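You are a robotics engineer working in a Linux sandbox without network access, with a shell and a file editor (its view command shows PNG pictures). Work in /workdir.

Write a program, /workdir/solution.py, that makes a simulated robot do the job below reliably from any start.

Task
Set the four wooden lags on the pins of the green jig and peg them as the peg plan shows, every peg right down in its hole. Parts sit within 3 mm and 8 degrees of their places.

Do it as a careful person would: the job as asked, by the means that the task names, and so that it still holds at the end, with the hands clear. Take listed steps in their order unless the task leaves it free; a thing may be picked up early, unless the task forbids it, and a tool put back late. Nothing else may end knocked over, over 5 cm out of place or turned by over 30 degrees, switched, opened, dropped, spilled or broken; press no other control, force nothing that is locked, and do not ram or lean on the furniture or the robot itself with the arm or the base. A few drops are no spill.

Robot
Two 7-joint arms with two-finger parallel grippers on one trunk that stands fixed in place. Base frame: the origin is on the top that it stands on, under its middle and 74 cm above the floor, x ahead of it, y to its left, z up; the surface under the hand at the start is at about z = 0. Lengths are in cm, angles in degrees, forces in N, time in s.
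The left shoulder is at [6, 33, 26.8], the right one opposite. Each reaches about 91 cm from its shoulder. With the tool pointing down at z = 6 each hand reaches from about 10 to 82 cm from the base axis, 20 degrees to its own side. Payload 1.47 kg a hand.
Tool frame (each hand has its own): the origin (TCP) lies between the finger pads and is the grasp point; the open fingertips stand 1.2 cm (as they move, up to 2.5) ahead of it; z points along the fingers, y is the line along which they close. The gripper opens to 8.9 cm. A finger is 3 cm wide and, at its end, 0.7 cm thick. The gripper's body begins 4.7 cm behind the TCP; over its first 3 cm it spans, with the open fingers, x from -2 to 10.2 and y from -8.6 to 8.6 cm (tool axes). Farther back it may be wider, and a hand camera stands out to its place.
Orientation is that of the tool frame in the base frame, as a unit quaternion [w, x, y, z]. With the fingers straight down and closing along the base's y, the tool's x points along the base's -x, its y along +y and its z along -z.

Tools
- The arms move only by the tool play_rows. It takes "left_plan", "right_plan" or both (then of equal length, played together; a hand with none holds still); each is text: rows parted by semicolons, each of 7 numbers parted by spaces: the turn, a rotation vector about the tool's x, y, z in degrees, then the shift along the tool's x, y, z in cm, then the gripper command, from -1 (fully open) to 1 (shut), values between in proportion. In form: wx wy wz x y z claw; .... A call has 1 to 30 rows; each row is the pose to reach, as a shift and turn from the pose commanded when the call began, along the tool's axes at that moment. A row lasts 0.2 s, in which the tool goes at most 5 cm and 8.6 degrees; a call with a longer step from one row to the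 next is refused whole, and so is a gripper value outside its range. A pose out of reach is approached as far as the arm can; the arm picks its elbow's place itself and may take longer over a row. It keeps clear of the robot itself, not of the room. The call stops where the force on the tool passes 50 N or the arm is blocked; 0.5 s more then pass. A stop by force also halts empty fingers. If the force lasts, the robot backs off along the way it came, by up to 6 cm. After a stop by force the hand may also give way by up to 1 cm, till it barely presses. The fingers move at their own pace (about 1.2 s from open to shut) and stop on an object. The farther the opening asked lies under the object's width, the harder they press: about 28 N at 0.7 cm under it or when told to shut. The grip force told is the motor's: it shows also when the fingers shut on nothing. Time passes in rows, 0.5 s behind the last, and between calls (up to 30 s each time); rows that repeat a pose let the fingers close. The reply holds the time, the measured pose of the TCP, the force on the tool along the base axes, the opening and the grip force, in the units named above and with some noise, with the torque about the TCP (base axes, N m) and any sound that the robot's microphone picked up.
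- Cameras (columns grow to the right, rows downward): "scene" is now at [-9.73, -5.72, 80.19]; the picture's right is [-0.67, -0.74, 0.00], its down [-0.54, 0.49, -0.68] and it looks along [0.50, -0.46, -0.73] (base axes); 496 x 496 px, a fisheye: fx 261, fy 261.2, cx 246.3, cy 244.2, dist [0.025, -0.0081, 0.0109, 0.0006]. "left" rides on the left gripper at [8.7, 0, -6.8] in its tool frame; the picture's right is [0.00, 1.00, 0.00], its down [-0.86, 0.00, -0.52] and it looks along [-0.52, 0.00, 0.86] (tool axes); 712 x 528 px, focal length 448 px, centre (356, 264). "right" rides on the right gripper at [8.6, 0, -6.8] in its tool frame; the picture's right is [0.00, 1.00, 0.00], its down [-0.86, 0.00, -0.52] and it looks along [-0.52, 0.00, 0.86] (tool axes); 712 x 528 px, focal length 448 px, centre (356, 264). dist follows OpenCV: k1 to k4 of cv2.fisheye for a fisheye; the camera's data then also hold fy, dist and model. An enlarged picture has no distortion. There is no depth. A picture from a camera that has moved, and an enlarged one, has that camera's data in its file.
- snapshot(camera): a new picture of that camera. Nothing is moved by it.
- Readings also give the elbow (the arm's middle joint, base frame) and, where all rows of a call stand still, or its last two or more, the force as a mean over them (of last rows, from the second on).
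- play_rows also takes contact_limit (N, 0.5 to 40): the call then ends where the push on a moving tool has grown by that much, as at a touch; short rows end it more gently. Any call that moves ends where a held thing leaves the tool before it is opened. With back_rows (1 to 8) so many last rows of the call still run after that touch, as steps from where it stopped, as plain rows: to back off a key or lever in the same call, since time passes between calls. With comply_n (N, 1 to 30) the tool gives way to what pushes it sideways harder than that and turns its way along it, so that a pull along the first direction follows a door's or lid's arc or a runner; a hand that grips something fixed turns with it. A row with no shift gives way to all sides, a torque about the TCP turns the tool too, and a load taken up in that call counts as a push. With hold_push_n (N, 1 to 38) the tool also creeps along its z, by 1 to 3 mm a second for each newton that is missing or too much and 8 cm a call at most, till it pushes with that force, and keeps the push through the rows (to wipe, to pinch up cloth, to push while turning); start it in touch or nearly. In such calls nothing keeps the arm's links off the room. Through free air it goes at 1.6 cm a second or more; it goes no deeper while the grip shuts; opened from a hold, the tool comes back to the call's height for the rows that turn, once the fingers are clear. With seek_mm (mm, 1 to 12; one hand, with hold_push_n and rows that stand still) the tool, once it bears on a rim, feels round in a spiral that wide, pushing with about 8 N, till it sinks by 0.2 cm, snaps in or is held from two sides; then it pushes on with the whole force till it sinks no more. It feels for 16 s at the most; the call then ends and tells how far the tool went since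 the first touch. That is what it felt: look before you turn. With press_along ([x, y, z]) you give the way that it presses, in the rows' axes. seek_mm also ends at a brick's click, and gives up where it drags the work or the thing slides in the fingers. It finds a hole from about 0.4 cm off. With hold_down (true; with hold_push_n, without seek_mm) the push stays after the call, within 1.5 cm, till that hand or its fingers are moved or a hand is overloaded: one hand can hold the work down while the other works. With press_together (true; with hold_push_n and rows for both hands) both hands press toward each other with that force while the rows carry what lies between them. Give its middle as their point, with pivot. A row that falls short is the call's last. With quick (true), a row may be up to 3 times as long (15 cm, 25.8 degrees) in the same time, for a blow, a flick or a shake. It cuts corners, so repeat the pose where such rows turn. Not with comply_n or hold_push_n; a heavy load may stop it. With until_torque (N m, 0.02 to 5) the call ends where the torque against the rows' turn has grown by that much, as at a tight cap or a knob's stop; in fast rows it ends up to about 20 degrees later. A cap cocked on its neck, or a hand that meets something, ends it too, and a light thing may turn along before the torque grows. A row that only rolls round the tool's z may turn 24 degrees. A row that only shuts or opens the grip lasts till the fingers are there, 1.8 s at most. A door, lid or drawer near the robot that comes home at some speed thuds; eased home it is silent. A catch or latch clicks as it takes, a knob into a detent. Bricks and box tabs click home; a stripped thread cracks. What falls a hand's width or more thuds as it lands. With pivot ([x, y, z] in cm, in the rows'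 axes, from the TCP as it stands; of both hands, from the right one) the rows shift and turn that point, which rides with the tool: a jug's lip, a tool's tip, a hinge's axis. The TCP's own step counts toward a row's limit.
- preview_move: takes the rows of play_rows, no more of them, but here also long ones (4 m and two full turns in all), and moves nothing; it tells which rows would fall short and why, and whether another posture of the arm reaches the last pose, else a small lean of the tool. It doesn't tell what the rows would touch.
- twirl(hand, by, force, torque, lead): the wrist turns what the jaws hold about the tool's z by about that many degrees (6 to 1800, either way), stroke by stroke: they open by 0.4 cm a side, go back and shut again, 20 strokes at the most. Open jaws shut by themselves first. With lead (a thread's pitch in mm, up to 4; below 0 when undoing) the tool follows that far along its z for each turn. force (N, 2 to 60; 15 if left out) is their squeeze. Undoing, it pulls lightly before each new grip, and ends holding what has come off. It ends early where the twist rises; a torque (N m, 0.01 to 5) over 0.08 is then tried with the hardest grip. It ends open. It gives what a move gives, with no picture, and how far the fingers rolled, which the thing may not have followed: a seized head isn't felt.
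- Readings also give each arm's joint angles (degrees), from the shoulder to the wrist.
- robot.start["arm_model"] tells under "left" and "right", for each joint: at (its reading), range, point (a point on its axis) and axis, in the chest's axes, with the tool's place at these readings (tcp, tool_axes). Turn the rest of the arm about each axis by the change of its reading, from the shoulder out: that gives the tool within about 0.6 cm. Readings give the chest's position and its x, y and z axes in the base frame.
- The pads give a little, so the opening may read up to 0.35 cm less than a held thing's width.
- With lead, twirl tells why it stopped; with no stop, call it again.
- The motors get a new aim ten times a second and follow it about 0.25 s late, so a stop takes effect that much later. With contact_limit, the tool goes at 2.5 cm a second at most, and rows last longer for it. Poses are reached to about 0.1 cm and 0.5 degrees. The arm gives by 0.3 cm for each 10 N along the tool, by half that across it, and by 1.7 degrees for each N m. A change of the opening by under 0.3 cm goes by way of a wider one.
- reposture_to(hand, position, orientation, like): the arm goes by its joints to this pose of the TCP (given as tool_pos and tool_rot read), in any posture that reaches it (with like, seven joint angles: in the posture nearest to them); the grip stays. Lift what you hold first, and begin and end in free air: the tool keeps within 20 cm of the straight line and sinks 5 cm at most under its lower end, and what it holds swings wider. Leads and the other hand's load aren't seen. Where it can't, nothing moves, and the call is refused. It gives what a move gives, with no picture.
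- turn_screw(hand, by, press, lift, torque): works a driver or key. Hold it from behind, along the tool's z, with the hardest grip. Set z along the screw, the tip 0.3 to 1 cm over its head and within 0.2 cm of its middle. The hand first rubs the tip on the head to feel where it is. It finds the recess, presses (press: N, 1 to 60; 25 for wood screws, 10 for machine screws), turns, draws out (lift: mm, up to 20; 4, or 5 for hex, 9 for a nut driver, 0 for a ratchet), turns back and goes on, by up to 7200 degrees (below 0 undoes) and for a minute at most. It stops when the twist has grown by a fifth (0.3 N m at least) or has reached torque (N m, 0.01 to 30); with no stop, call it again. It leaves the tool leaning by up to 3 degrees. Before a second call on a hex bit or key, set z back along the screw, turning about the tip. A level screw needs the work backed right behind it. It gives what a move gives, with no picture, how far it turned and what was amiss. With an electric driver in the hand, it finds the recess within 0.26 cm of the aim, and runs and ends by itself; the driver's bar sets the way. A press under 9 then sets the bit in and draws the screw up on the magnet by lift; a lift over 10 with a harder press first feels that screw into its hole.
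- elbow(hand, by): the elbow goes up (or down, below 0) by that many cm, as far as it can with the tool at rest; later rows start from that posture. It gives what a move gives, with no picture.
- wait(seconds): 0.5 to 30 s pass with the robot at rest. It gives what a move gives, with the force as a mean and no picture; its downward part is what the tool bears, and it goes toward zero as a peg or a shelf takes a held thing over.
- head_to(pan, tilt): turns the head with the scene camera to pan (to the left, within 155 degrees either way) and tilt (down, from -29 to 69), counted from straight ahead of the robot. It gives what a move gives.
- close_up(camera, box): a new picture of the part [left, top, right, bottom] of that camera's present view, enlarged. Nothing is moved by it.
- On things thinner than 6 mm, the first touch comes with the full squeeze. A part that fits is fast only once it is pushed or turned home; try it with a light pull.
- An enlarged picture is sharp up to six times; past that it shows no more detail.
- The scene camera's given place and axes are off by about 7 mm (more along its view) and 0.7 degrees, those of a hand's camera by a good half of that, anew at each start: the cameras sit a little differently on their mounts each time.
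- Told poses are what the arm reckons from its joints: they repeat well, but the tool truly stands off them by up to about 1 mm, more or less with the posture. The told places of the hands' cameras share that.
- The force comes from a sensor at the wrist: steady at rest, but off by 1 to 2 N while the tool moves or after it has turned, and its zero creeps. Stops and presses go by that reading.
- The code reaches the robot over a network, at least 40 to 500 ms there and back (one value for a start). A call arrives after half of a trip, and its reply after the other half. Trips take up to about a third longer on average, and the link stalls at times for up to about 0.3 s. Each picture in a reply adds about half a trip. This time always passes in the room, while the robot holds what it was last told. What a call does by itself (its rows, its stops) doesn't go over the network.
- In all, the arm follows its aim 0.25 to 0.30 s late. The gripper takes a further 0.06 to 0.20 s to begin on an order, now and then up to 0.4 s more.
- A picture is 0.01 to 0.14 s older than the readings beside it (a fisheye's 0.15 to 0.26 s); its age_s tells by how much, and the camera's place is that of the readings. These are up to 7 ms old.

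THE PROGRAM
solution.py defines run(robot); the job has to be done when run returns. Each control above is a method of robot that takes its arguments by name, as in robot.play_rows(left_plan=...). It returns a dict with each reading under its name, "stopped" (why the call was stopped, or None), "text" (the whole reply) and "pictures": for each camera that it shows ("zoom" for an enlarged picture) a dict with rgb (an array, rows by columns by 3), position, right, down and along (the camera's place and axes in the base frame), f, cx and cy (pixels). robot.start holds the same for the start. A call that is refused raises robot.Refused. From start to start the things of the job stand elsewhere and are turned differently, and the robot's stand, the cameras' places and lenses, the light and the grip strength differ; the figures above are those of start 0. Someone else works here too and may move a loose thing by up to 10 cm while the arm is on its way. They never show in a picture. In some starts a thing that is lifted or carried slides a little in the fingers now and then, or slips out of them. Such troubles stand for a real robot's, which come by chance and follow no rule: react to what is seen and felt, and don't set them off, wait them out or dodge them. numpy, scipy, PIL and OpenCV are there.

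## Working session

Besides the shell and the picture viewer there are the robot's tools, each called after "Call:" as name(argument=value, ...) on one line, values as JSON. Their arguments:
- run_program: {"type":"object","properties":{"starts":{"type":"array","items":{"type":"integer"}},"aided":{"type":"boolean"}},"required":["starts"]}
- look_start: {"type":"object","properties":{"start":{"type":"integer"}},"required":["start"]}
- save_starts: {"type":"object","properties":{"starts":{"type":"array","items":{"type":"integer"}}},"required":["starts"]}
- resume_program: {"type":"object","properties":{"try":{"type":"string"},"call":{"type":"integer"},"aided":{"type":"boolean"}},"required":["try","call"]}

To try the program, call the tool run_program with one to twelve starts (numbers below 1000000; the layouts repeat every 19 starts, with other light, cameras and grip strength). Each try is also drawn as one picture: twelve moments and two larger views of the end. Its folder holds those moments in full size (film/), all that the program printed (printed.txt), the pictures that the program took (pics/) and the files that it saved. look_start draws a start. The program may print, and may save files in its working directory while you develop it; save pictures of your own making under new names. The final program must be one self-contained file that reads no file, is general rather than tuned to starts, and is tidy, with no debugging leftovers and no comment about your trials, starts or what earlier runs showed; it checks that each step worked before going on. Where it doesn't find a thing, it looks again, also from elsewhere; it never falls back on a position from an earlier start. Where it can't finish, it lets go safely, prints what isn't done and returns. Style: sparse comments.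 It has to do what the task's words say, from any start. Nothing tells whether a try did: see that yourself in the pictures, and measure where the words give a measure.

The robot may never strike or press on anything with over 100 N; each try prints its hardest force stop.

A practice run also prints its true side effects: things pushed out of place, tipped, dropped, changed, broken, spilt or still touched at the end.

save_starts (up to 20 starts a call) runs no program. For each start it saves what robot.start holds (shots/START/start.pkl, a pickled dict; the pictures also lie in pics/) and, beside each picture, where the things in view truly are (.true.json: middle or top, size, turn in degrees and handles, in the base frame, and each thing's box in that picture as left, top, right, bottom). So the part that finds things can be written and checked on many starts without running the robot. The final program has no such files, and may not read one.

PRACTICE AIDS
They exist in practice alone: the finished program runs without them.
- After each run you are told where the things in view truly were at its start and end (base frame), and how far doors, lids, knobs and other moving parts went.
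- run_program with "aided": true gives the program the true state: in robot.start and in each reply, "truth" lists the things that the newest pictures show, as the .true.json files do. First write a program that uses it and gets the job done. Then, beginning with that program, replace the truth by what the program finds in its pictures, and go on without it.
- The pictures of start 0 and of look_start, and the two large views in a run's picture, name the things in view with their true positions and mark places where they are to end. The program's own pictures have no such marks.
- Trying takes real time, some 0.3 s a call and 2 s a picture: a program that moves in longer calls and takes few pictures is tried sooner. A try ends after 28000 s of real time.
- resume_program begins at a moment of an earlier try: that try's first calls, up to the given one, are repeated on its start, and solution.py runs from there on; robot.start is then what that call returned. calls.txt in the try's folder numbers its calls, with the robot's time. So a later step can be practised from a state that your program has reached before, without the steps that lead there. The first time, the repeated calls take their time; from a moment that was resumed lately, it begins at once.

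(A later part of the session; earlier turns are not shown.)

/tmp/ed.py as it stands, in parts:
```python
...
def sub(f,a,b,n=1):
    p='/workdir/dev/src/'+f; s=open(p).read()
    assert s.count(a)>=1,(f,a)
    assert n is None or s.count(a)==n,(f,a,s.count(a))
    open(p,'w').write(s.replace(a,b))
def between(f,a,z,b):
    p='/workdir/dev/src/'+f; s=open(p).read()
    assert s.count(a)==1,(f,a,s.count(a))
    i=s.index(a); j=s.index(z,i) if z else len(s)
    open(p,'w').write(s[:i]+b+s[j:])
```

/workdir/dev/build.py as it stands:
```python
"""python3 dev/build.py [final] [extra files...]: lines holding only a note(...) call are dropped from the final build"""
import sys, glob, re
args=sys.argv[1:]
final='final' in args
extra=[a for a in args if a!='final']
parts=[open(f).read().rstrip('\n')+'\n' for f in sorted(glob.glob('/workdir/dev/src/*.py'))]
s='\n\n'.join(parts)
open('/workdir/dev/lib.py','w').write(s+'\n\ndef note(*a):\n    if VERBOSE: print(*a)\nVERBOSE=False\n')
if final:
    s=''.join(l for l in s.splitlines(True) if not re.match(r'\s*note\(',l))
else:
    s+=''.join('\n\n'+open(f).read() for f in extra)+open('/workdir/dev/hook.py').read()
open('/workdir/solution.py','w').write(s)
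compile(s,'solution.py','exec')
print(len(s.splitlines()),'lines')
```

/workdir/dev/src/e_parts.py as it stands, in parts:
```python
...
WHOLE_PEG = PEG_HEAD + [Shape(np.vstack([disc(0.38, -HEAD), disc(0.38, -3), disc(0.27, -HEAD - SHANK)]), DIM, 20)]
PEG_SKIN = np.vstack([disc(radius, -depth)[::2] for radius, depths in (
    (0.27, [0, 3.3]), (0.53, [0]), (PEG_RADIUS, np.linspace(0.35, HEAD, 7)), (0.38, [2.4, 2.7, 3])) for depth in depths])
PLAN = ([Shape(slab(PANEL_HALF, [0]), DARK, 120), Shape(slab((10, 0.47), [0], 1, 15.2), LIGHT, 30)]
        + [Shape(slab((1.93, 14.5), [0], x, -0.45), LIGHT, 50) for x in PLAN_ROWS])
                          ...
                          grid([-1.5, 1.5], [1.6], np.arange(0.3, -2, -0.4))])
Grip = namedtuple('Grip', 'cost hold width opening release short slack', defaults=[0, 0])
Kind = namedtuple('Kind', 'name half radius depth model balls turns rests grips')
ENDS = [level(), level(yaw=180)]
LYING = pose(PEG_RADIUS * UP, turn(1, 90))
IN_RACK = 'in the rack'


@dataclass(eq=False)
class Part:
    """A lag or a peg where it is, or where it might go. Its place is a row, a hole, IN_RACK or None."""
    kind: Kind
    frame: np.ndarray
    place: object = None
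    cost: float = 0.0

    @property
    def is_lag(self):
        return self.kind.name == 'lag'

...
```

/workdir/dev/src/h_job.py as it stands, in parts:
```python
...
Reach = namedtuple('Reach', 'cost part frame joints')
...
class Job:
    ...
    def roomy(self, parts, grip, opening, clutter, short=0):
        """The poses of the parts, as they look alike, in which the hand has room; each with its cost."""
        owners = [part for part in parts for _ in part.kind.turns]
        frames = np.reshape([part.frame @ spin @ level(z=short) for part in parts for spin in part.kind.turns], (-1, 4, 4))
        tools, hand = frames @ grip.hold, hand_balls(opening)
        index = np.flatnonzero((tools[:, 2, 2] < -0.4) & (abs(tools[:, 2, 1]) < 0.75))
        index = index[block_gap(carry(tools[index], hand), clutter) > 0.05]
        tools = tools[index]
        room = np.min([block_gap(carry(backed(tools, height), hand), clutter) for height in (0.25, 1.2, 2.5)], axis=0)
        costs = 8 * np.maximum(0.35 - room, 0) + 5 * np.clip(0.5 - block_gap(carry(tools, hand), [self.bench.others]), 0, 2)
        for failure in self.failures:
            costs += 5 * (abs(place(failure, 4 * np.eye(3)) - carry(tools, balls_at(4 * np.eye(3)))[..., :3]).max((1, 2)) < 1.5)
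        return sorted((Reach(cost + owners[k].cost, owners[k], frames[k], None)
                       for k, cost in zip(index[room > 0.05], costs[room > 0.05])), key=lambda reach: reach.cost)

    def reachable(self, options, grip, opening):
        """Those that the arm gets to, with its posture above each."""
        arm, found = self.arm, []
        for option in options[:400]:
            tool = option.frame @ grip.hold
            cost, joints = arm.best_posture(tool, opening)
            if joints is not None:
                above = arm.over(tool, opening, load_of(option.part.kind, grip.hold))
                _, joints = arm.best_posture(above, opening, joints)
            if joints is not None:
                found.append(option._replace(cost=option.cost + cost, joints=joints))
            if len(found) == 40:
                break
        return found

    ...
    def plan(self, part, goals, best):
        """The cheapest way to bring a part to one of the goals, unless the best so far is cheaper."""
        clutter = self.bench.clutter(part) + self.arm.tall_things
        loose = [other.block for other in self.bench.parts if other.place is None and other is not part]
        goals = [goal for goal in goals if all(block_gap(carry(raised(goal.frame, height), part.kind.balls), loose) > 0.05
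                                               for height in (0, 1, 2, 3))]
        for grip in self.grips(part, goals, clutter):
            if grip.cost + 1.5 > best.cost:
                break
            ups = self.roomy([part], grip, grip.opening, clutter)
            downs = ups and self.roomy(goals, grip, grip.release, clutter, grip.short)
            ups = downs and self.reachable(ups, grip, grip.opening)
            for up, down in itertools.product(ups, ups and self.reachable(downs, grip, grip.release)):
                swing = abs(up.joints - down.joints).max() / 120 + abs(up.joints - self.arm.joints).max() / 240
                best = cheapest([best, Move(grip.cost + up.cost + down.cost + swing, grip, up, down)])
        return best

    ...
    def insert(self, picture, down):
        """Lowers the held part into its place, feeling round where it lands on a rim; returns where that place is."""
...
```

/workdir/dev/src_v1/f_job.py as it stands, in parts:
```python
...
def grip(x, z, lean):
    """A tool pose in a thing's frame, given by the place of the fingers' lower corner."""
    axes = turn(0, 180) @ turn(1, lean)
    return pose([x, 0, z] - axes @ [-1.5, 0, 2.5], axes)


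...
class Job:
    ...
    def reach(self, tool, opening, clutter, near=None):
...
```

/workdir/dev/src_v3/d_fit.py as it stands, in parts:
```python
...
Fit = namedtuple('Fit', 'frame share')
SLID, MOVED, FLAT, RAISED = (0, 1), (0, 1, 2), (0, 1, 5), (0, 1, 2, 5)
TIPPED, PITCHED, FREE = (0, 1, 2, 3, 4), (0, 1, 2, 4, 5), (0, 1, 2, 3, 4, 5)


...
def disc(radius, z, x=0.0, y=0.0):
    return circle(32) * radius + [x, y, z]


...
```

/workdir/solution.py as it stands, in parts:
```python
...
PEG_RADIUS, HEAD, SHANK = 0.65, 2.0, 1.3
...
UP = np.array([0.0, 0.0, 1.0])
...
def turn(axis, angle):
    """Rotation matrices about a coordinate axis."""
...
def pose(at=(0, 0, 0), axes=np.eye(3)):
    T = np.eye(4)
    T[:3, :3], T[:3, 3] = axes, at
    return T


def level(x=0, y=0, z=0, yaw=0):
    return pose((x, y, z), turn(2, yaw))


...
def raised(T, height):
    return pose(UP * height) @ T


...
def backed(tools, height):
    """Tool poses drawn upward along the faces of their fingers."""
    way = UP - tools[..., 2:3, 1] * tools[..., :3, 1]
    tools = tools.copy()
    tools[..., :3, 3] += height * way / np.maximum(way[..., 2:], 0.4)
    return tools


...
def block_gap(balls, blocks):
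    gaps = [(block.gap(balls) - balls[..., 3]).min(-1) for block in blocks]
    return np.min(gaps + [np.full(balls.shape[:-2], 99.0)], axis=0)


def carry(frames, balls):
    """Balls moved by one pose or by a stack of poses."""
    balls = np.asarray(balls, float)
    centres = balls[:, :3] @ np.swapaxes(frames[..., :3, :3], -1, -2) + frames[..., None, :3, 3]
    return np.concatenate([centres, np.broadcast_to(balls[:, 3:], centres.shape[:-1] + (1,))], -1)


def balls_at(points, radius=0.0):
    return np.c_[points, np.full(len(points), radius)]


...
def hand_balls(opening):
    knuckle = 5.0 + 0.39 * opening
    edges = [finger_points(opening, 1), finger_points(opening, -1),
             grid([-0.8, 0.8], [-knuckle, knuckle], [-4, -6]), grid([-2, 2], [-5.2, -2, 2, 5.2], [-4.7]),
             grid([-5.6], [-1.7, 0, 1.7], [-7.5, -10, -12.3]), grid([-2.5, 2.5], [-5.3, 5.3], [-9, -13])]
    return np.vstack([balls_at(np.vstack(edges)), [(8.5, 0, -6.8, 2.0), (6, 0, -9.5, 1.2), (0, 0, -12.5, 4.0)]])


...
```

```bash
cd /workdir && cp -r dev/src dev/src_v4 && python3 dev/build.py final && awk 'length>120{print FILENAME": "FNR": "length}' solution.py; python3 -m pyflakes solution.py 2>&1 | head; grep -n "note" solution.py; python3 - <<'E'
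import ast,re,collections
s=open('solution.py').read()
t=ast.parse(s)
names=collections.Counter(re.findall(r'[A-Za-z_][A-Za-z_0-9]*',s))
print([n for n,c in names.items() if c==1 and any(isinstance(x,(ast.FunctionDef,ast.ClassDef)) and x.name==n or isinstance(x,ast.Name) and x.id==n and isinstance(x.ctx,ast.Store) or isinstance(x,ast.arg) and x.arg==n or isinstance(x,ast.Attribute) and x.attr==n and isinstance(x.ctx,ast.Store) for x in ast.walk(t))])
E
cat dev/ed.py dev/sum.py
```

```text
1820 lines
solution.py: 734: 121
solution.py: 1571: 123
solution.py: 1577: 124
solution.py: 1579: 128
solution.py: 1613: 122
python3.13: No module named pyflakes
['TIPPED', 'run']
import re
def sub(f,a,b,n=1):
    p='/workdir/dev/src/'+f; s=open(p).read()
    assert s.count(a)>=1,(f,a)
    assert n is None or s.count(a)==n,(f,a,s.count(a))
    open(p,'w').write(s.replace(a,b))
def between(f,a,z,b):
    p='/workdir/dev/src/'+f; s=open(p).read()
    assert s.count(a)==1,(f,a,s.count(a))
    i=s.index(a); j=s.index(z,i) if z else len(s)
    open(p,'w').write(s[:i]+b+s[j:])
"""python3 dev/sum.py 015 [-v]: verdict from truth (aided) or printed text, setbacks"""
import sys,glob,re,pickle
for d in sorted(glob.glob(f'/workdir/runs/{sys.argv[1]}_start*'),key=lambda d:int(d.split('start')[1])):
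    N=open(d+'/notes.txt').read().splitlines()
    P=open(d+'/printed.txt').read().strip().splitlines()
    print('==',d.split('/')[-1],N[-1],'| moves',sum('MOVE' in l for l in N),'seeks',sum('] seek' in l for l in N),'exams',sum('] examine' in l for l in N),'confirms',sum('] confirm' in l for l in N),'refused',sum('REFUSED' in l for l in N),'|',P[-1][:90] if P else '')
    for l in N:
        if re.search('SETBACK|INJECT|Error',l): print('   ',l[:150])
```

```bash
cd /workdir && cat > /tmp/e1.py <<'E'
import sys; sys.path.insert(0,'/workdir/dev')
from ed import *
sub('d_fit.py','''SLID, MOVED, FLAT, RAISED = (0, 1), (0, 1, 2), (0, 1, 5), (0, 1, 2, 5)
TIPPED, PITCHED, FREE = (0, 1, 2, 3, 4), (0, 1, 2, 4, 5), (0, 1, 2, 3, 4, 5)
''','''# Free axes of a fit: 0 to 2 are shifts along x, y and z, 3 to 5 turns about them.
SLID, MOVED, FLAT, RAISED = (0, 1), (0, 1, 2), (0, 1, 5), (0, 1, 2, 5)
PITCHED, FREE = (0, 1, 2, 4, 5), (0, 1, 2, 3, 4, 5)
''')
sub('e_parts.py','''PEG_SKIN = np.vstack([disc(radius, -depth)[::2] for radius, depths in (
    (0.27, [0, 3.3]), (0.53, [0]), (PEG_RADIUS, np.linspace(0.35, HEAD, 7)), (0.38, [2.4, 2.7, 3])) for depth in depths])
''','''PEG_PROFILE = (0.27, [0, HEAD + SHANK]), (0.53, [0]), (PEG_RADIUS, np.linspace(0.35, HEAD, 7)), (0.38, [2.4, 2.7, 3])
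PEG_SKIN = np.vstack([disc(radius, -depth)[::2] for radius, depths in PEG_PROFILE for depth in depths])
''')
sub('e_parts.py','''Grip = namedtuple('Grip', 'cost hold width opening release short slack', defaults=[0, 0])
Kind = namedtuple('Kind', 'name half radius depth model balls turns rests grips')
ENDS = [level(), level(yaw=180)]
LYING = pose(PEG_RADIUS * UP, turn(1, 90))
IN_RACK = 'in the rack'

''','''ENDS = [level(), level(yaw=180)]
LYING = pose(PEG_RADIUS * UP, turn(1, 90))
IN_RACK = 'in the rack'


class Grip(namedtuple('Grip', 'cost hold width opening release short slack', defaults=[0, 0])):
    """The tool's pose in a part's frame, and the fingers' openings on the part, before and after.

    The part is let go by short above its seat, and the width found may be off by slack.
    """


class Kind(namedtuple('Kind', 'name half radius depth model balls turns rests grips')):
    """A sort of part: its size and looks, the turns that leave it the same, how it rests and how it is held."""

''')
between('h_job.py','''        owners = [part for part in parts for _ in part.kind.turns]''','''    def reachable(''','''        owners = [part for part in parts for _ in part.kind.turns]
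        frames = np.reshape([part.frame @ spin for part in parts for spin in part.kind.turns], (-1, 4, 4))
        frames, hand = frames @ level(z=short), hand_balls(opening)
        tools = frames @ grip.hold
        index = np.flatnonzero((tools[:, 2, 2] < -0.4) & (abs(tools[:, 2, 1]) < 0.75))
        index = index[block_gap(carry(tools[index], hand), clutter) > 0.05]
        tools = tools[index]
        room = np.min([block_gap(carry(backed(tools, height), hand), clutter) for height in (0.25, 1.2, 2.5)], axis=0)
        aside = block_gap(carry(tools, hand), [self.bench.others])
        costs = 8 * np.maximum(0.35 - room, 0) + 5 * np.clip(0.5 - aside, 0, 2) + 5 * self.times_failed(tools)
        return sorted((Reach(cost + owners[k].cost, owners[k], frames[k], None)
                       for k, cost in zip(index[room > 0.05], costs[room > 0.05])), key=lambda reach: reach.cost)

    def times_failed(self, tools):
        marks = balls_at(4 * np.eye(3))
        return sum(abs(carry(failure, marks) - carry(tools, marks)).max((1, 2)) < 1.5 for failure in self.failures)

''')
sub('h_job.py','''        goals = [goal for goal in goals if all(block_gap(carry(raised(goal.frame, height), part.kind.balls), loose) > 0.05
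                                               for height in (0, 1, 2, 3))]
''','''        goals = [goal for goal in goals
                 if all(block_gap(carry(raised(goal.frame, z), part.kind.balls), loose) > 0.05 for z in range(4))]
''')
E
python3 /tmp/e1.py && python3 dev/build.py final && awk 'length>120{print FILENAME": "FNR": "length}' solution.py; python3 dev/build.py; sed -n 1,40p dev/t_plan.py
```

```text
1834 lines
1926 lines
import os; os.environ['OMP_NUM_THREADS']=os.environ['OPENBLAS_NUM_THREADS']='1'
import sys,glob,re,time; sys.path.insert(0,'dev')
from L import *
from multiprocessing import Pool
RUNS={0:'010',1:'010',**{k:'012' for k in range(2,12)},12:'013',13:'013',14:'013',16:'013',15:'014',17:'014',18:'014'}
def setup(s):
    f=f'/tmp/bench{s}.pkl'
    R=load_run(f'{RUNS[s]}_start{s}',corr=False)
    job=Job(R.arm.robot); job.eye=job.bench.eye=R.eye; b=job.bench; arm=job.arm
    arm.robot.play_rows=lambda **k: R.log[0]['out']; arm.park_left()
    it=iter(range(1,R.n+1)); R.eye.look=lambda *a,**k: R.P[next(it)]
    pics=b.get_bearings()
    for p in pics[::-1]:
        for g in lags_by_holes(p):
            if lies_flat(g) and not any(same_lag(p,l,g) for l in b.lags): b.parts.append(g)
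    for k,fr in enumerate(b.rack_sockets()):
        if k not in (12,14): b.parts.append(Part(RED_PEG if k==13 else BLACK_PEG,fr,IN_RACK))
    return job
def play(job,n=24):
    b=job.bench; out=''
    for _ in range(n):
        t0=time.process_time(); m=job.next_move(); dt=time.process_time()-t0
        if m is None: break
        out+=f" {str(m.down.part.place).replace(' ','')}:{m.cost:.0f}g{m.grip.cost:.0f}"+(f'[{dt:.0f}s]' if dt>1.5 else '')
        b.parts.remove(m.up.part); b.parts.append(Part(m.up.part.kind if m.up.part.kind is not LAG_ON_EDGE else LAG,m.down.part.frame if m.up.part.kind is not LAG_ON_EDGE else levelled(m.down.part.frame,1.4),m.down.part.place))
    return out+f' undone {b.undone()}'
def one(s):
    job=setup(s); return f'{s} jy{job.bench.jig[1,3]:.0f} lags{len(job.bench.lags)}'+play(job)
if __name__=='__main__':
    with Pool(2) as P:
        for s in P.imap(one,[int(a) for a in sys.argv[1:]] or range(19)): print(s,flush=True)
```

```bash
cd /workdir && time python3 dev/t_plan.py 0 3 9 15 2>&1 | cut -c1-420
```

```text
0 jy-43 lags4 0:3g0 1:3g0 2:4g0 3:3g0 (0,0):3g1 (0,1):3g1 (1,1):1g0 (0,4):1g0 (1,2):1g0 (0,6):0g0 (2,2):1g0 (1,5):0g0 (2,3):2g0 (2,4):1g0 (3,0):1g0 (3,3):1g0 (3,5):1g0 undone []
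3 jy-33 lags4 0:8g5[6s] 1:4g1 2:4g1 3:5g0 (0,4):3g0 (0,1):2g0 (0,0):2g0 (0,6):1g0 (1,2):1g0 (1,1):1g0 (1,5):1g0 (2,3):1g0 (2,2):1g0 (2,4):1g0 (3,3):1g0 (3,5):1g0 (3,0):1g0 undone []
9 jy-33 lags3 0:8g5[5s] 1:4g1[2s] 2:8g1 undone [3, (0, 0), (0, 1), (0, 4), (0, 6), (1, 1), (1, 2), (1, 5), (2, 2), (2, 3), (2, 4), (3, 0), (3, 3), (3, 5)]
multiprocessing.pool.RemoteTraceback: 
"""
Traceback (most recent call last):
  File "/workdir/dev/t_plan.py", line 28, in one
    job=setup(s); return f'{s} jy{job.bench.jig[1,3]:.0f} lags{len(job.bench.lags)}'+play(job)
  File "/workdir/dev/t_plan.py", line 12, in setup
    pics=b.get_bearings()
  File "/workdir/dev/lib.py", line 1335, in get_bearings
    card = self.read_card(jig)
  File "/workdir/dev/lib.py", line 1361, in read_card
    raise Setback('the peg plan is not to be seen')
lib.Setback: the peg plan is not to be seen
"""

The above exception was the direct cause of the following exception:

Traceback (most recent call last):
  File "/workdir/dev/t_plan.py", line 31, in <module>
    for s in P.imap(one,[int(a) for a in sys.argv[1:]] or range(19)): print(s,flush=True)
             ~~~~~~^^^^^^^^^^^^^^^^^^^^^^^^^^^^^^^^^^^^^^^^^^^^^^^^^
lib.Setback: the peg plan is not to be seen
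real	0m17.508s
user	0m30.738s
sys	0m0.258s
```

Call:
run_program(starts=[110,111,112,113,114,115,116,117,118,119,120,121])

```text
start 110: the program ran to its end; ended at 482 s after 292 calls; force stops 0; side effects: none; picture: runs/021_start110/film.png
truly, at the start (base frame, cm): dobby lag middle [9.1, -15.0, 0.7], turned -111.0 degrees; black peg middle [13.0, -60.5, 2.2], turned -90.0 degrees; black peg middle [13.0, -64.5, 2.2], turned -90.0 degrees; black peg middle [13.0, -68.5, 2.2], turned -90.0 degrees; red peg middle [29.0, -64.5, 2.2], turned -90.0 degrees; dobby lag middle [19.2, -16.0, 0.7], turned -92.0 degrees; black peg middle [17.0, -60.5, 2.2], turned -90.0 degrees; black peg middle [17.0, -64.5, 2.2], turned -90.0 degrees; black peg middle [17.0, -68.5, 2.2], turned -90.0 degrees; dobby lag middle [24.8, -17.5, 0.7], turned -89.0 degrees; black peg middle [22.8, -57.2, 1.7], turned 94.0 degrees; black peg middle [21.0, -64.5, 2.2], turned -90.0 degrees; black peg middle [21.0, -68.5, 2.2], turned -90.0 degrees; dobby lag middle [30.8, -18.3, 0.7], turned -88.0 degrees; black peg middle [25.0, -60.5, 2.2], turned -90.0 degrees; black peg middle [25.0, -64.5, 2.2], turned -90.0 degrees
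truly, at the end (base frame, cm): dobby lag middle [20.8, -43.0, 2.3], turned 90.0 degrees; black peg middle [16.7, -45.3, 3.4], turned -60.0 degrees; black peg middle [25.1, -43.1, 3.4], turned 1.0 degrees; black peg middle [29.3, -47.6, 3.4], turned -90.0 degrees; red peg middle [16.7, -49.9, 3.4], turned -70.0 degrees; dobby lag middle [25.1, -43.1, 2.3], turned 90.0 degrees; black peg middle [20.8, -38.4, 3.4], turned -59.0 degrees; black peg middle [20.8, -47.6, 3.4], turned -60.0 degrees; black peg middle [29.3, -43.1, 3.4], turned -43.0 degrees; dobby lag middle [16.7, -43.0, 2.3], turned 90.0 degrees; black peg middle [16.7, -38.4, 3.4], turned 40.0 degrees; black peg middle [25.1, -40.8, 3.4], turned -40.0 degrees; black peg middle [25.1, -45.4, 3.4], turned -40.0 degrees; dobby lag middle [29.2, -43.0, 2.3], turned -90.0 degrees; black peg middle [16.7, -36.2, 3.4], turned -20.0 degrees; black peg middle [20.8, -40.7, 3.4], turned -20.0 degrees
truly, parts that move: mailer right front ear turns from 90 (shut) to 0 (open) degrees: -0 at the start, -0 to -0 on the way, -0 at the end; mailer inner wall turns from 90 (shut) to 0 (open) degrees: 0 at the start, 0 to 0 on the way, 0 at the end; mailer wall top turns from 90 (shut) to 0 (open) degrees: -0 at the start, -0 to -0 on the way, -0 at the end; mailer front wall turns from 90 (shut) to 0 (open) degrees: -0 at the start, -0 to -0 on the way, -0 at the end
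All lags are on their pins and pegged as the plan shows.

start 111: the program ran to its end; ended at 431 s after 282 calls; force stops 0; side effects: none; picture: runs/021_start111/film.png
truly, at the start (base frame, cm): dobby lag middle [9.8, -16.9, 0.7], turned -89.0 degrees; black peg middle [13.0, -60.5, 2.2], turned -90.0 degrees; black peg middle [13.0, -64.5, 2.2], turned -90.0 degrees; black peg middle [13.0, -68.5, 2.2], turned -90.0 degrees; red peg middle [29.0, -64.5, 2.2], turned -90.0 degrees; dobby lag middle [15.8, -16.7, 0.7], turned -82.0 degrees; black peg middle [17.0, -60.5, 2.2], turned -90.0 degrees; black peg middle [17.0, -64.5, 2.2], turned -90.0 degrees; black peg middle [17.0, -68.5, 2.2], turned -90.0 degrees; dobby lag middle [24.3, -16.9, 0.7], turned -98.0 degrees; black peg middle [21.0, -60.5, 2.2], turned -90.0 degrees; black peg middle [21.0, -64.5, 2.2], turned -90.0 degrees; black peg middle [21.0, -68.5, 2.2], turned -90.0 degrees; dobby lag middle [31.2, -18.0, 0.7], turned -96.0 degrees; black peg middle [25.0, -60.5, 2.2], turned -90.0 degrees; black peg middle [25.0, -64.5, 2.2], turned -90.0 degrees
truly, at the end (base frame, cm): dobby lag middle [29.3, -43.0, 2.3], turned -90.0 degrees; black peg middle [16.7, -45.4, 3.4], turned -40.0 degrees; black peg middle [25.1, -43.0, 3.4], turned -50.0 degrees; black peg middle [29.4, -47.6, 3.4], turned -50.0 degrees; red peg middle [16.7, -50.0, 3.4], turned -70.0 degrees; dobby lag middle [20.9, -43.0, 2.3], turned 90.0 degrees; black peg middle [20.9, -38.3, 3.4], turned 10.0 degrees; black peg middle [20.9, -47.5, 3.4], turned -81.0 degrees; black peg middle [29.4, -43.0, 3.4], turned -30.0 degrees; dobby lag middle [25.1, -43.0, 2.3], turned 90.0 degrees; black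 peg middle [16.7, -38.4, 3.4], turned -20.0 degrees; black peg middle [25.1, -40.8, 3.4], turned -30.0 degrees; black peg middle [29.3, -36.1, 3.4], turned -29.0 degrees; dobby lag middle [16.7, -43.1, 2.3], turned -90.0 degrees; black peg middle [16.7, -36.1, 3.4], turned -150.0 degrees; black peg middle [20.9, -40.6, 3.4], turned -20.0 degrees
truly, parts that move: mailer right front ear turns from 90 (shut) to 0 (open) degrees: -0 at the start, -0 to -0 on the way, -0 at the end; mailer right side turns from 90 (shut) to 0 (open) degrees: 0 at the start, 0 to 0 on the way, 0 at the end; mailer inner wall turns from 90 (shut) to 0 (open) degrees: 0 at the start, 0 to 0 on the way, 0 at the end; mailer wall top turns from 90 (shut) to 0 (open) degrees: -0 at the start, -0 to -0 on the way, -0 at the end
All lags are on their pins and pegged as the plan shows.

start 112: the program ran to its end; ended at 495 s after 299 calls; force stops 0; side effects: none; picture: runs/021_start112/film.png
truly, at the start (base frame, cm): dobby lag middle [7.6, -15.0, 0.7], turned -82.0 degrees; black peg middle [13.0, -50.5, 2.2], turned -90.0 degrees; black peg middle [13.0, -54.5, 2.2], turned -90.0 degrees; black peg middle [2.8, -58.3, 1.7], turned -152.0 degrees; red peg middle [29.0, -54.5, 2.2], turned -90.0 degrees; dobby lag middle [17.8, -7.7, 0.7], turned -88.0 degrees; black peg middle [17.0, -50.5, 2.2], turned -90.0 degrees; black peg middle [17.0, -54.5, 2.2], turned -90.0 degrees; black peg middle [17.0, -58.5, 2.2], turned -90.0 degrees; dobby lag middle [24.7, -4.4, 0.7], turned 91.0 degrees; black peg middle [21.0, -50.5, 2.2], turned -90.0 degrees; black peg middle [21.0, -54.5, 2.2], turned -90.0 degrees; black peg middle [21.0, -58.5, 2.2], turned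 -90.0 degrees; dobby lag middle [29.6, -7.1, 0.7], turned -88.0 degrees; black peg middle [25.0, -50.5, 2.2], turned -90.0 degrees; black peg middle [25.0, -54.5, 2.2], turned -90.0 degrees
truly, at the end (base frame, cm): dobby lag middle [29.3, -33.0, 2.3], turned -90.0 degrees; black peg middle [20.9, -28.3, 3.4], turned -10.0 degrees; black peg middle [25.1, -30.6, 3.4], turned -20.0 degrees; black peg middle [16.7, -26.0, 3.4], turned -108.0 degrees; red peg middle [16.7, -39.9, 3.4], turned -90.0 degrees; dobby lag middle [25.1, -33.0, 2.3], turned -90.0 degrees; black peg middle [20.9, -30.6, 3.4], turned -52.0 degrees; black peg middle [25.1, -35.3, 3.4], turned -30.0 degrees; black peg middle [29.3, -26.0, 3.4], turned -10.0 degrees; dobby lag middle [20.9, -33.0, 2.3], turned 90.0 degrees; black peg middle [16.7, -28.3, 3.4], turned -50.0 degrees; black peg middle [25.1, -32.9, 3.4], turned -80.0 degrees; black peg middle [29.3, -37.5, 3.4], turned -110.0 degrees; dobby lag middle [16.7, -33.0, 2.3], turned -90.0 degrees; black peg middle [16.7, -35.3, 3.4], turned -120.0 degrees; black peg middle [20.9, -37.5, 3.4], turned -50.0 degrees
All lags are on their pins and pegged as the plan shows.

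start 113: the program ran to its end; ended at 531 s after 325 calls; force stops 0; side effects: none; picture: runs/021_start113/film.png
truly, at the start (base frame, cm): dobby lag middle [10.3, -6.3, 0.7], turned -85.0 degrees; black peg middle [13.0, -50.5, 2.2], turned -90.0 degrees; black peg middle [13.0, -54.5, 2.2], turned -90.0 degrees; black peg middle [13.0, -58.5, 2.2], turned -90.0 degrees; red peg middle [29.0, -54.5, 2.2], turned -90.0 degrees; dobby lag middle [18.8, -4.3, 0.7], turned -88.0 degrees; black peg middle [17.0, -50.5, 2.2], turned -90.0 degrees; black peg middle [17.0, -54.5, 2.2], turned -90.0 degrees; black peg middle [17.0, -58.5, 2.2], turned -90.0 degrees; dobby lag middle [25.1, -3.9, 0.7], turned -90.0 degrees; black peg middle [21.0, -50.5, 2.2], turned -90.0 degrees; black peg middle [21.0, -54.5, 2.2], turned -90.0 degrees; black peg middle [21.0, -58.5, 2.2], turned -90.0 degrees; dobby lag middle [31.6, -2.3, 0.7], turned -92.0 degrees; black peg middle [25.0, -50.5, 2.2], turned -90.0 degrees; black peg middle [25.0, -54.5, 2.2], turned -90.0 degrees
truly, at the end (base frame, cm): dobby lag middle [25.1, -33.0, 2.3], turned -90.0 degrees; black peg middle [20.8, -30.6, 3.4], turned -30.0 degrees; black peg middle [25.1, -30.6, 3.4], turned -16.0 degrees; black peg middle [29.3, -26.0, 3.4], turned -10.0 degrees; red peg middle [16.8, -39.9, 3.4], turned -119.0 degrees; dobby lag middle [29.3, -33.0, 2.3], turned -90.0 degrees; black peg middle [16.7, -26.1, 3.4], turned -30.0 degrees; black peg middle [25.1, -32.9, 3.4], turned -50.0 degrees; black peg middle [29.3, -37.5, 3.4], turned -72.0 degrees; dobby lag middle [20.9, -32.9, 2.3], turned -90.0 degrees; black peg middle [16.7, -28.4, 3.4], turned -70.0 degrees;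 black peg middle [20.9, -28.3, 3.4], turned -50.0 degrees; black peg middle [29.3, -32.9, 3.4], turned -80.0 degrees; dobby lag middle [16.7, -33.0, 2.3], turned -90.0 degrees; black peg middle [16.7, -35.3, 3.4], turned -170.0 degrees; black peg middle [20.9, -37.5, 3.4], turned -111.0 degrees
truly, parts that move: mailer right front ear turns from 90 (shut) to 0 (open) degrees: -0 at the start, -0 to -0 on the way, -0 at the end; mailer right side turns from 90 (shut) to 0 (open) degrees: 0 at the start, 0 to 0 on the way, 0 at the end
Setback: the part slipped out of the fingers.
Setback: the part slipped out of the fingers.
All lags are on their pins and pegged as the plan shows.

start 114: the program ran to its end; ended at 402 s after 279 calls; force stops 0; side effects: none; picture: runs/021_start114/film.png
truly, at the start (base frame, cm): dobby lag middle [8.2, -15.8, 0.7], turned -84.0 degrees; black peg middle [13.0, -60.5, 2.2], turned -90.0 degrees; black peg middle [13.0, -64.5, 2.2], turned -90.0 degrees; black peg middle [13.0, -68.5, 2.2], turned -90.0 degrees; red peg middle [29.0, -64.5, 2.2], turned -90.0 degrees; dobby lag middle [18.1, -14.0, 0.7], turned -93.0 degrees; black peg middle [17.0, -60.5, 2.2], turned -90.0 degrees; black peg middle [17.0, -64.5, 2.2], turned -90.0 degrees; black peg middle [17.0, -68.5, 2.2], turned -90.0 degrees; dobby lag middle [25.7, -18.2, 0.7], turned -91.0 degrees; black peg middle [21.0, -60.5, 2.2], turned -90.0 degrees; black peg middle [21.0, -64.5, 2.2], turned -90.0 degrees; black peg middle [21.0, -68.5, 2.2], turned -90.0 degrees; dobby lag middle [33.9, -24.4, 0.7], turned -72.0 degrees; black peg middle [25.0, -60.5, 2.2], turned -90.0 degrees; black peg middle [25.0, -64.5, 2.2], turned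 -90.0 degrees
truly, at the end (base frame, cm): dobby lag middle [29.3, -43.1, 2.3], turned -90.0 degrees; black peg middle [16.7, -45.3, 3.4], turned -40.0 degrees; black peg middle [25.1, -43.1, 3.4], turned -51.0 degrees; black peg middle [29.3, -47.7, 3.4], turned -90.0 degrees; red peg middle [16.7, -49.9, 3.4], turned -70.0 degrees; dobby lag middle [25.1, -43.1, 2.3], turned 90.0 degrees; black peg middle [20.9, -38.3, 3.4], turned -60.0 degrees; black peg middle [20.9, -47.6, 3.4], turned -70.0 degrees; black peg middle [29.3, -43.1, 3.4], turned -30.0 degrees; dobby lag middle [20.9, -43.0, 2.3], turned 90.0 degrees; black peg middle [16.7, -38.4, 3.4], turned -40.0 degrees; black peg middle [25.1, -40.8, 3.4], turned -39.0 degrees; black peg middle [29.4, -36.2, 3.4], turned -30.0 degrees; dobby lag middle [16.7, -43.0, 2.3], turned -90.0 degrees; black peg middle [16.7, -36.1, 3.4], turned -110.0 degrees; black peg middle [20.9, -40.7, 3.4], turned -20.0 degrees
truly, parts that move: mailer right front ear turns from 90 (shut) to 0 (open) degrees: -0 at the start, -0 to -0 on the way, -0 at the end; mailer right side turns from 90 (shut) to 0 (open) degrees: 0 at the start, 0 to 0 on the way, 0 at the end; mailer inner wall turns from 90 (shut) to 0 (open) degrees: 0 at the start, 0 to 0 on the way, 0 at the end; mailer wall top turns from 90 (shut) to 0 (open) degrees: -0 at the start, -0 to -0 on the way, -0 at the end; mailer front wall turns from 90 (shut) to 0 (open) degrees: -0 at the start, -0 to -0 on the way, -0 at the end
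All lags are on their pins and pegged as the plan shows.

start 115: the program ran to its end; ended at 431 s after 277 calls; force stops 0; side effects: none; picture: runs/021_start115/film.png
truly, at the start (base frame, cm): dobby lag middle [11.2, -11.0, 0.7], turned -98.0 degrees; black peg middle [13.0, -50.5, 2.2], turned -90.0 degrees; black peg middle [13.0, -54.5, 2.2], turned -90.0 degrees; black peg middle [13.0, -58.5, 2.2], turned -90.0 degrees; red peg middle [29.0, -54.5, 2.2], turned -90.0 degrees; dobby lag middle [18.9, -6.2, 0.7], turned -87.0 degrees; black peg middle [17.0, -50.5, 2.2], turned -90.0 degrees; black peg middle [17.0, -54.5, 2.2], turned -90.0 degrees; black peg middle [17.0, -58.5, 2.2], turned -90.0 degrees; dobby lag middle [24.6, -4.2, 0.7], turned -89.0 degrees; black peg middle [21.0, -50.5, 2.2], turned -90.0 degrees; black peg middle [21.0, -54.5, 2.2], turned -90.0 degrees; black peg middle [21.0, -58.5, 2.2], turned -90.0 degrees; dobby lag middle [30.5, -5.8, 0.7], turned -94.0 degrees; black peg middle [25.0, -50.5, 2.2], turned -90.0 degrees; black peg middle [25.0, -54.5, 2.2], turned -90.0 degrees
truly, at the end (base frame, cm): dobby lag middle [29.3, -33.0, 2.3], turned -90.0 degrees; black peg middle [20.9, -30.6, 3.4], turned -30.0 degrees; black peg middle [25.2, -35.3, 3.4], turned -30.0 degrees; black peg middle [29.4, -26.0, 3.4], turned -11.0 degrees; red peg middle [16.6, -39.9, 3.4], turned -120.0 degrees; dobby lag middle [25.1, -33.0, 2.3], turned -90.0 degrees; black peg middle [16.7, -26.0, 3.4], turned -30.0 degrees; black peg middle [25.1, -33.0, 3.4], turned -50.0 degrees; black peg middle [29.4, -37.6, 3.4], turned -71.0 degrees; dobby lag middle [20.9, -33.0, 2.3], turned -90.0 degrees;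 black peg middle [16.7, -35.2, 3.4], turned -140.0 degrees; black peg middle [21.0, -37.5, 3.4], turned -90.0 degrees; black peg middle [25.2, -30.6, 3.4], turned -71.0 degrees; dobby lag middle [16.7, -33.0, 2.3], turned -90.0 degrees; black peg middle [16.7, -28.3, 3.4], turned -81.0 degrees; black peg middle [20.9, -28.3, 3.4], turned -11.0 degrees
truly, parts that move: mailer right front ear turns from 90 (shut) to 0 (open) degrees: -0 at the start, -0 to -0 on the way, -0 at the end
All lags are on their pins and pegged as the plan shows.

start 116: the program ran to its end; ended at 383 s after 278 calls; force stops 0; side effects: none; picture: runs/021_start116/film.png
truly, at the start (base frame, cm): dobby lag middle [8.0, -5.2, 0.7], turned -94.0 degrees; black peg middle [13.0, -45.5, 2.2], turned -90.0 degrees; black peg middle [13.0, -49.5, 2.2], turned -90.0 degrees; black peg middle [13.0, -53.5, 2.2], turned -90.0 degrees; red peg middle [29.0, -49.5, 2.2], turned -90.0 degrees; dobby lag middle [18.1, -0.2, 0.7], turned -95.0 degrees; black peg middle [17.0, -45.5, 2.2], turned -90.0 degrees; black peg middle [17.0, -49.5, 2.2], turned -90.0 degrees; black peg middle [17.0, -53.5, 2.2], turned -90.0 degrees; dobby lag middle [23.9, -2.4, 0.7], turned -89.0 degrees; black peg middle [21.0, -45.5, 2.2], turned -90.0 degrees; black peg middle [21.0, -49.5, 2.2], turned -90.0 degrees; black peg middle [21.0, -53.5, 2.2], turned -90.0 degrees; dobby lag middle [29.5, 2.5, 0.7], turned -89.0 degrees; black peg middle [25.0, -45.5, 2.2], turned -90.0 degrees; black peg middle [25.0, -49.5, 2.2], turned -90.0 degrees
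truly, at the end (base frame, cm): dobby lag middle [29.2, -28.0, 2.3], turned 90.0 degrees; black peg middle [16.6, -21.0, 3.4], turned 0.0 degrees; black peg middle [25.0, -27.9, 3.4], turned -10.0 degrees; black peg middle [29.2, -21.0, 3.4], turned -30.0 degrees; red peg middle [16.7, -34.8, 3.4], turned -140.0 degrees; dobby lag middle [25.0, -28.0, 2.3], turned -90.0 degrees; black peg middle [20.9, -32.6, 3.4], turned -50.0 degrees; black peg middle [25.0, -30.2, 3.4], turned -30.0 degrees; black peg middle [29.2, -28.0, 3.4], turned -10.0 degrees; dobby lag middle [20.9, -28.0, 2.3], turned -90.0 degrees; black peg middle [16.6, -23.3, 3.4], turned -30.0 degrees; black peg middle [21.0, -23.4, 3.4], turned -50.0 degrees; black peg middle [29.3, -32.5, 3.4], turned -50.0 degrees; dobby lag middle [16.6, -28.0, 2.3], turned -90.0 degrees; black peg middle [16.7, -30.2, 3.4], turned -120.0 degrees; black peg middle [20.9, -25.7, 3.4], turned -60.0 degrees
All lags are on their pins and pegged as the plan shows.

start 117: the program ran to its end; ended at 452 s after 336 calls; force stops 0; side effects: none; picture: runs/021_start117/film.png
truly, at the start (base frame, cm): dobby lag middle [4.1, -16.2, 0.7], turned -94.0 degrees; black peg middle [13.0, -50.5, 2.2], turned -90.0 degrees; black peg middle [13.0, -54.5, 2.2], turned -90.0 degrees; black peg middle [13.0, -58.5, 2.2], turned -90.0 degrees; red peg middle [29.0, -54.5, 2.2], turned -90.0 degrees; dobby lag middle [12.6, -11.5, 0.7], turned -109.0 degrees; black peg middle [17.0, -50.5, 2.2], turned -90.0 degrees; black peg middle [17.0, -54.5, 2.2], turned -90.0 degrees; black peg middle [17.0, -58.5, 2.2], turned -90.0 degrees; dobby lag middle [22.5, -6.7, 0.7], turned -85.0 degrees;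 black peg middle [21.0, -50.5, 2.2], turned -90.0 degrees; black peg middle [21.0, -54.5, 2.2], turned -90.0 degrees; black peg middle [21.0, -58.5, 2.2], turned -90.0 degrees; dobby lag middle [28.6, -4.9, 0.7], turned 88.0 degrees; black peg middle [25.0, -50.5, 2.2], turned -90.0 degrees; black peg middle [25.0, -54.5, 2.2], turned -90.0 degrees
truly, at the end (base frame, cm): dobby lag middle [29.3, -33.0, 2.3], turned 90.0 degrees; black peg middle [20.9, -30.6, 3.4], turned -30.0 degrees; black peg middle [25.1, -30.6, 3.4], turned -19.0 degrees; black peg middle [29.3, -26.0, 3.4], turned -10.0 degrees; red peg middle [16.7, -39.9, 3.4], turned -89.0 degrees; dobby lag middle [25.1, -32.9, 2.3], turned 90.0 degrees; black peg middle [16.7, -26.1, 3.4], turned -30.0 degrees; black peg middle [25.1, -32.9, 3.4], turned -50.0 degrees; black peg middle [29.3, -37.5, 3.4], turned -70.0 degrees; dobby lag middle [20.9, -32.9, 2.3], turned -90.0 degrees; black peg middle [16.7, -28.4, 3.4], turned 40.0 degrees; black peg middle [20.9, -37.5, 3.4], turned -90.0 degrees; black peg middle [29.3, -32.9, 3.4], turned -100.0 degrees; dobby lag middle [16.7, -33.0, 2.3], turned 90.0 degrees; black peg middle [16.7, -35.3, 3.4], turned 0.0 degrees; black peg middle [20.9, -28.3, 3.4], turned -10.0 degrees
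truly, parts that move: mailer right front ear turns from 90 (shut) to 0 (open) degrees: -0 at the start, -0 to -0 on the way, -0 at the end; mailer inner wall turns from 90 (shut) to 0 (open) degrees: 0 at the start, 0 to 0 on the way, 0 at the end; mailer wall top turns from 90 (shut) to 0 (open) degrees: -0 at the start, -0 to -0 on the way, -0 at the end
All lags are on their pins and pegged as the plan shows.

start 118: the program ran to its end; ended at 462 s after 299 calls; force stops 0; side effects: none; picture: runs/021_start118/film.png
truly, at the start (base frame, cm): dobby lag middle [13.0, -11.3, 0.7], turned -87.0 degrees; black peg middle [13.0, -60.5, 2.2], turned -90.0 degrees; black peg middle [13.0, -64.5, 2.2], turned -90.0 degrees; black peg middle [13.0, -68.5, 2.2], turned -90.0 degrees; red peg middle [29.0, -64.5, 2.2], turned -90.0 degrees; dobby lag middle [18.0, -16.5, 0.7], turned -90.0 degrees; black peg middle [17.0, -60.5, 2.2], turned -90.0 degrees; black peg middle [17.0, -64.5, 2.2], turned -90.0 degrees; black peg middle [17.0, -68.5, 2.2], turned -90.0 degrees; dobby lag middle [24.2, -15.4, 0.7], turned -84.0 degrees; black peg middle [21.0, -60.5, 2.2], turned -90.0 degrees; black peg middle [21.0, -64.5, 2.2], turned -90.0 degrees; black peg middle [21.0, -68.5, 2.2], turned -90.0 degrees; dobby lag middle [35.0, -13.0, 0.7], turned -110.0 degrees; black peg middle [25.0, -60.5, 2.2], turned -90.0 degrees; black peg middle [25.0, -64.5, 2.2], turned -90.0 degrees
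truly, at the end (base frame, cm): dobby lag middle [29.3, -43.0, 2.3], turned -90.0 degrees; black peg middle [16.6, -45.3, 3.4], turned -69.0 degrees; black peg middle [25.0, -43.0, 3.4], turned -50.0 degrees; black peg middle [29.4, -47.6, 3.4], turned -10.0 degrees; red peg middle [16.7, -49.9, 3.4], turned -70.0 degrees; dobby lag middle [25.1, -43.0, 2.3], turned 90.0 degrees; black peg middle [20.8, -38.4, 3.4], turned -59.0 degrees; black peg middle [20.9, -47.6, 3.4], turned -70.0 degrees; black peg middle [29.3, -43.0, 3.4], turned -29.0 degrees; dobby lag middle [20.9, -43.0, 2.3], turned -90.0 degrees; black peg middle [16.7, -38.4, 3.4], turned -40.0 degrees; black peg middle [25.1, -40.7, 3.4], turned -30.0 degrees; black peg middle [29.3, -36.2, 3.4], turned -29.0 degrees; dobby lag middle [16.7, -43.0, 2.3], turned 90.0 degrees; black peg middle [16.7, -36.1, 3.4], turned -150.0 degrees; black peg middle [20.9, -40.7, 3.4], turned -19.0 degrees
truly, parts that move: mailer right side turns from 90 (shut) to 0 (open) degrees: 0 at the start, 0 to 0 on the way, 0 at the end; mailer inner wall turns from 90 (shut) to 0 (open) degrees: 0 at the start, 0 to 0 on the way, 0 at the end
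Setback: the fingers met something on their way down.
All lags are on their pins and pegged as the plan shows.

start 119: the program ran to its end; ended at 425 s after 281 calls; force stops 0; side effects: none; picture: runs/021_start119/film.png
truly, at the start (base frame, cm): dobby lag middle [8.1, -14.2, 0.7], turned -83.0 degrees; black peg middle [13.0, -55.5, 2.2], turned -90.0 degrees; black peg middle [13.0, -59.5, 2.2], turned -90.0 degrees; black peg middle [13.0, -63.5, 2.2], turned -90.0 degrees; red peg middle [29.0, -59.5, 2.2], turned -90.0 degrees; dobby lag middle [17.3, -10.3, 0.7], turned -90.0 degrees; black peg middle [17.0, -55.5, 2.2], turned -90.0 degrees; black peg middle [17.0, -59.5, 2.2], turned -90.0 degrees; black peg middle [17.0, -63.5, 2.2], turned -90.0 degrees; dobby lag middle [23.2, -11.2, 0.7], turned -90.0 degrees; black peg middle [21.0, -55.5, 2.2], turned -90.0 degrees; black peg middle [21.0, -59.5, 2.2], turned -90.0 degrees; black peg middle [21.0, -63.5, 2.2], turned -90.0 degrees; dobby lag middle [34.4, -10.2, 0.7], turned -96.0 degrees; black peg middle [25.0, -55.5, 2.2], turned -90.0 degrees; black peg middle [25.0, -59.5, 2.2], turned -90.0 degrees
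truly, at the end (base frame, cm): dobby lag middle [29.3, -38.1, 2.3], turned -90.0 degrees; black peg middle [20.9, -33.4, 3.4], turned -40.0 degrees; black peg middle [25.2, -38.1, 3.4], turned 11.0 degrees; black peg middle [29.3, -42.6, 3.4], turned -80.0 degrees; red peg middle [16.7, -45.0, 3.4], turned -60.0 degrees; dobby lag middle [25.1, -38.1, 2.3], turned -90.0 degrees; black peg middle [16.7, -40.3, 3.4], turned -110.0 degrees; black peg middle [25.1, -35.8, 3.4], turned -11.0 degrees; black peg middle [29.3, -38.1, 3.4], turned -40.0 degrees; dobby lag middle [20.9, -38.1, 2.3], turned -90.0 degrees; black peg middle [16.7, -31.1, 3.4], turned 2.0 degrees; black peg middle [20.9, -42.7, 3.4], turned -50.0 degrees; black peg middle [29.3, -31.2, 3.4], turned -30.0 degrees; dobby lag middle [16.7, -38.1, 2.3], turned -90.0 degrees; black peg middle [16.7, -33.5, 3.4], turned -160.0 degrees; black peg middle [20.9, -35.7, 3.4], turned -30.0 degrees
truly, parts that move: mailer right side turns from 90 (shut) to 0 (open) degrees: 0 at the start, 0 to 0 on the way, 0 at the end
All lags are on their pins and pegged as the plan shows.

start 120: the program ran to its end; ended at 482 s after 286 calls; force stops 0; side effects: none; picture: runs/021_start120/film.png
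truly, at the start (base frame, cm): dobby lag middle [8.8, -16.5, 0.7], turned -112.0 degrees; black peg middle [13.0, -60.5, 2.2], turned -90.0 degrees; black peg middle [13.0, -64.5, 2.2], turned -90.0 degrees; black peg middle [5.1, -69.8, 1.7], turned 44.0 degrees; red peg middle [29.0, -64.5, 2.2], turned -90.0 degrees; dobby lag middle [18.5, -15.9, 0.7], turned -96.0 degrees; black peg middle [17.0, -60.5, 2.2], turned -90.0 degrees; black peg middle [17.0, -64.5, 2.2], turned -90.0 degrees; black peg middle [17.0, -68.5, 2.2], turned -90.0 degrees; dobby lag middle [24.5, -13.7, 0.7], turned -92.0 degrees; black peg middle [21.0, -60.5, 2.2], turned -90.0 degrees; black peg middle [21.0, -64.5, 2.2], turned -90.0 degrees; black peg middle [21.0, -68.5, 2.2], turned -90.0 degrees; dobby lag middle [31.0, -17.9, 0.7], turned -88.0 degrees; black peg middle [25.0, -60.5, 2.2], turned -90.0 degrees; black peg middle [25.0, -64.5, 2.2], turned -90.0 degrees
truly, at the end (base frame, cm): dobby lag middle [20.9, -43.1, 2.3], turned 90.0 degrees; black peg middle [20.8, -40.7, 3.4], turned -40.0 degrees; black peg middle [25.2, -45.4, 3.4], turned -50.0 degrees; black peg middle [16.6, -38.4, 3.4], turned 57.0 degrees; red peg middle [16.6, -49.9, 3.4], turned -70.0 degrees; dobby lag middle [29.3, -43.0, 2.3], turned -90.0 degrees; black peg middle [16.6, -45.3, 3.4], turned -110.0 degrees; black peg middle [25.1, -43.1, 3.4], turned -50.0 degrees; black peg middle [29.3, -47.5, 3.4], turned -69.0 degrees; dobby lag middle [25.1, -43.1, 2.3], turned 90.0 degrees; black peg middle [20.8, -38.4, 3.4], turned -101.0 degrees; black peg middle [20.8, -47.7, 3.4], turned -50.0 degrees; black peg middle [29.3, -43.0, 3.4], turned -20.0 degrees; dobby lag middle [16.6,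 -43.0, 2.3], turned -90.0 degrees; black peg middle [16.6, -36.1, 3.4], turned -80.0 degrees; black peg middle [25.1, -40.8, 3.4], turned -40.0 degrees
truly, parts that move: mailer right front ear turns from 90 (shut) to 0 (open) degrees: -0 at the start, -0 to -0 on the way, -0 at the end; mailer right side turns from 90 (shut) to 0 (open) degrees: 0 at the start, 0 to 0 on the way, 0 at the end; mailer inner wall turns from 90 (shut) to 0 (open) degrees: 0 at the start, 0 to 0 on the way, 0 at the end; mailer wall top turns from 90 (shut) to 0 (open) degrees: -0 at the start, -0 to -0 on the way, -0 at the end; mailer front wall turns from 90 (shut) to 0 (open) degrees: -0 at the start, -0 to -0 on the way, -0 at the end
All lags are on their pins and pegged as the plan shows.

start 121: the program ran to its end; ended at 438 s after 294 calls; force stops 0; side effects: none; picture: runs/021_start121/film.png
truly, at the start (base frame, cm): dobby lag middle [11.5, -12.2, 0.7], turned -83.0 degrees; black peg middle [13.0, -60.5, 2.2], turned -90.0 degrees; black peg middle [13.0, -64.5, 2.2], turned -90.0 degrees; black peg middle [8.8, -55.7, 1.7], turned 33.0 degrees; red peg middle [29.0, -64.5, 2.2], turned -90.0 degrees; dobby lag middle [18.4, -12.5, 0.7], turned -86.0 degrees; black peg middle [17.0, -60.5, 2.2], turned -90.0 degrees; black peg middle [17.0, -64.5, 2.2], turned -90.0 degrees; black peg middle [17.0, -68.5, 2.2], turned -90.0 degrees; dobby lag middle [25.6, -17.7, 0.7], turned -91.0 degrees; black peg middle [21.0, -60.5, 2.2], turned -90.0 degrees; black peg middle [21.0, -64.5, 2.2], turned -90.0 degrees; black peg middle [21.0, -68.5, 2.2], turned -90.0 degrees; dobby lag middle [35.6, -13.3, 0.7], turned -117.0 degrees; black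 peg middle [25.0, -60.5, 2.2], turned -90.0 degrees; black peg middle [25.0, -64.5, 2.2], turned -90.0 degrees
truly, at the end (base frame, cm): dobby lag middle [29.3, -43.0, 2.3], turned -90.0 degrees; black peg middle [20.9, -40.6, 3.4], turned 11.0 degrees; black peg middle [25.2, -45.4, 3.4], turned -50.0 degrees; black peg middle [16.7, -38.4, 3.4], turned 41.0 degrees; red peg middle [16.7, -49.9, 3.4], turned -70.0 degrees; dobby lag middle [25.1, -43.1, 2.3], turned 90.0 degrees; black peg middle [16.7, -45.3, 3.4], turned -109.0 degrees; black peg middle [25.1, -43.1, 3.4], turned -50.0 degrees; black peg middle [29.4, -47.6, 3.4], turned -70.0 degrees; dobby lag middle [16.7, -43.0, 2.3], turned 90.0 degrees; black peg middle [20.9, -38.3, 3.4], turned -100.0 degrees; black peg middle [20.9, -47.6, 3.4], turned -60.0 degrees; black peg middle [29.4, -36.1, 3.4], turned 10.0 degrees; dobby lag middle [20.9, -43.0, 2.3], turned -90.0 degrees; black peg middle [16.6, -36.0, 3.4], turned -69.0 degrees; black peg middle [25.1, -40.8, 3.4], turned -29.0 degrees
truly, parts that move: mailer right front ear turns from 90 (shut) to 0 (open) degrees: -0 at the start, -0 to -0 on the way, -0 at the end; mailer right side turns from 90 (shut) to 0 (open) degrees: 0 at the start, 0 to 0 on the way, 0 at the end; mailer inner wall turns from 90 (shut) to 0 (open) degrees: 0 at the start, 0 to 0 on the way, 0 at the end; mailer wall top turns from 90 (shut) to 0 (open) degrees: -0 at the start, -0 to -0 on the way, -0 at the end
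All lags are on their pins and pegged as the plan shows.
```

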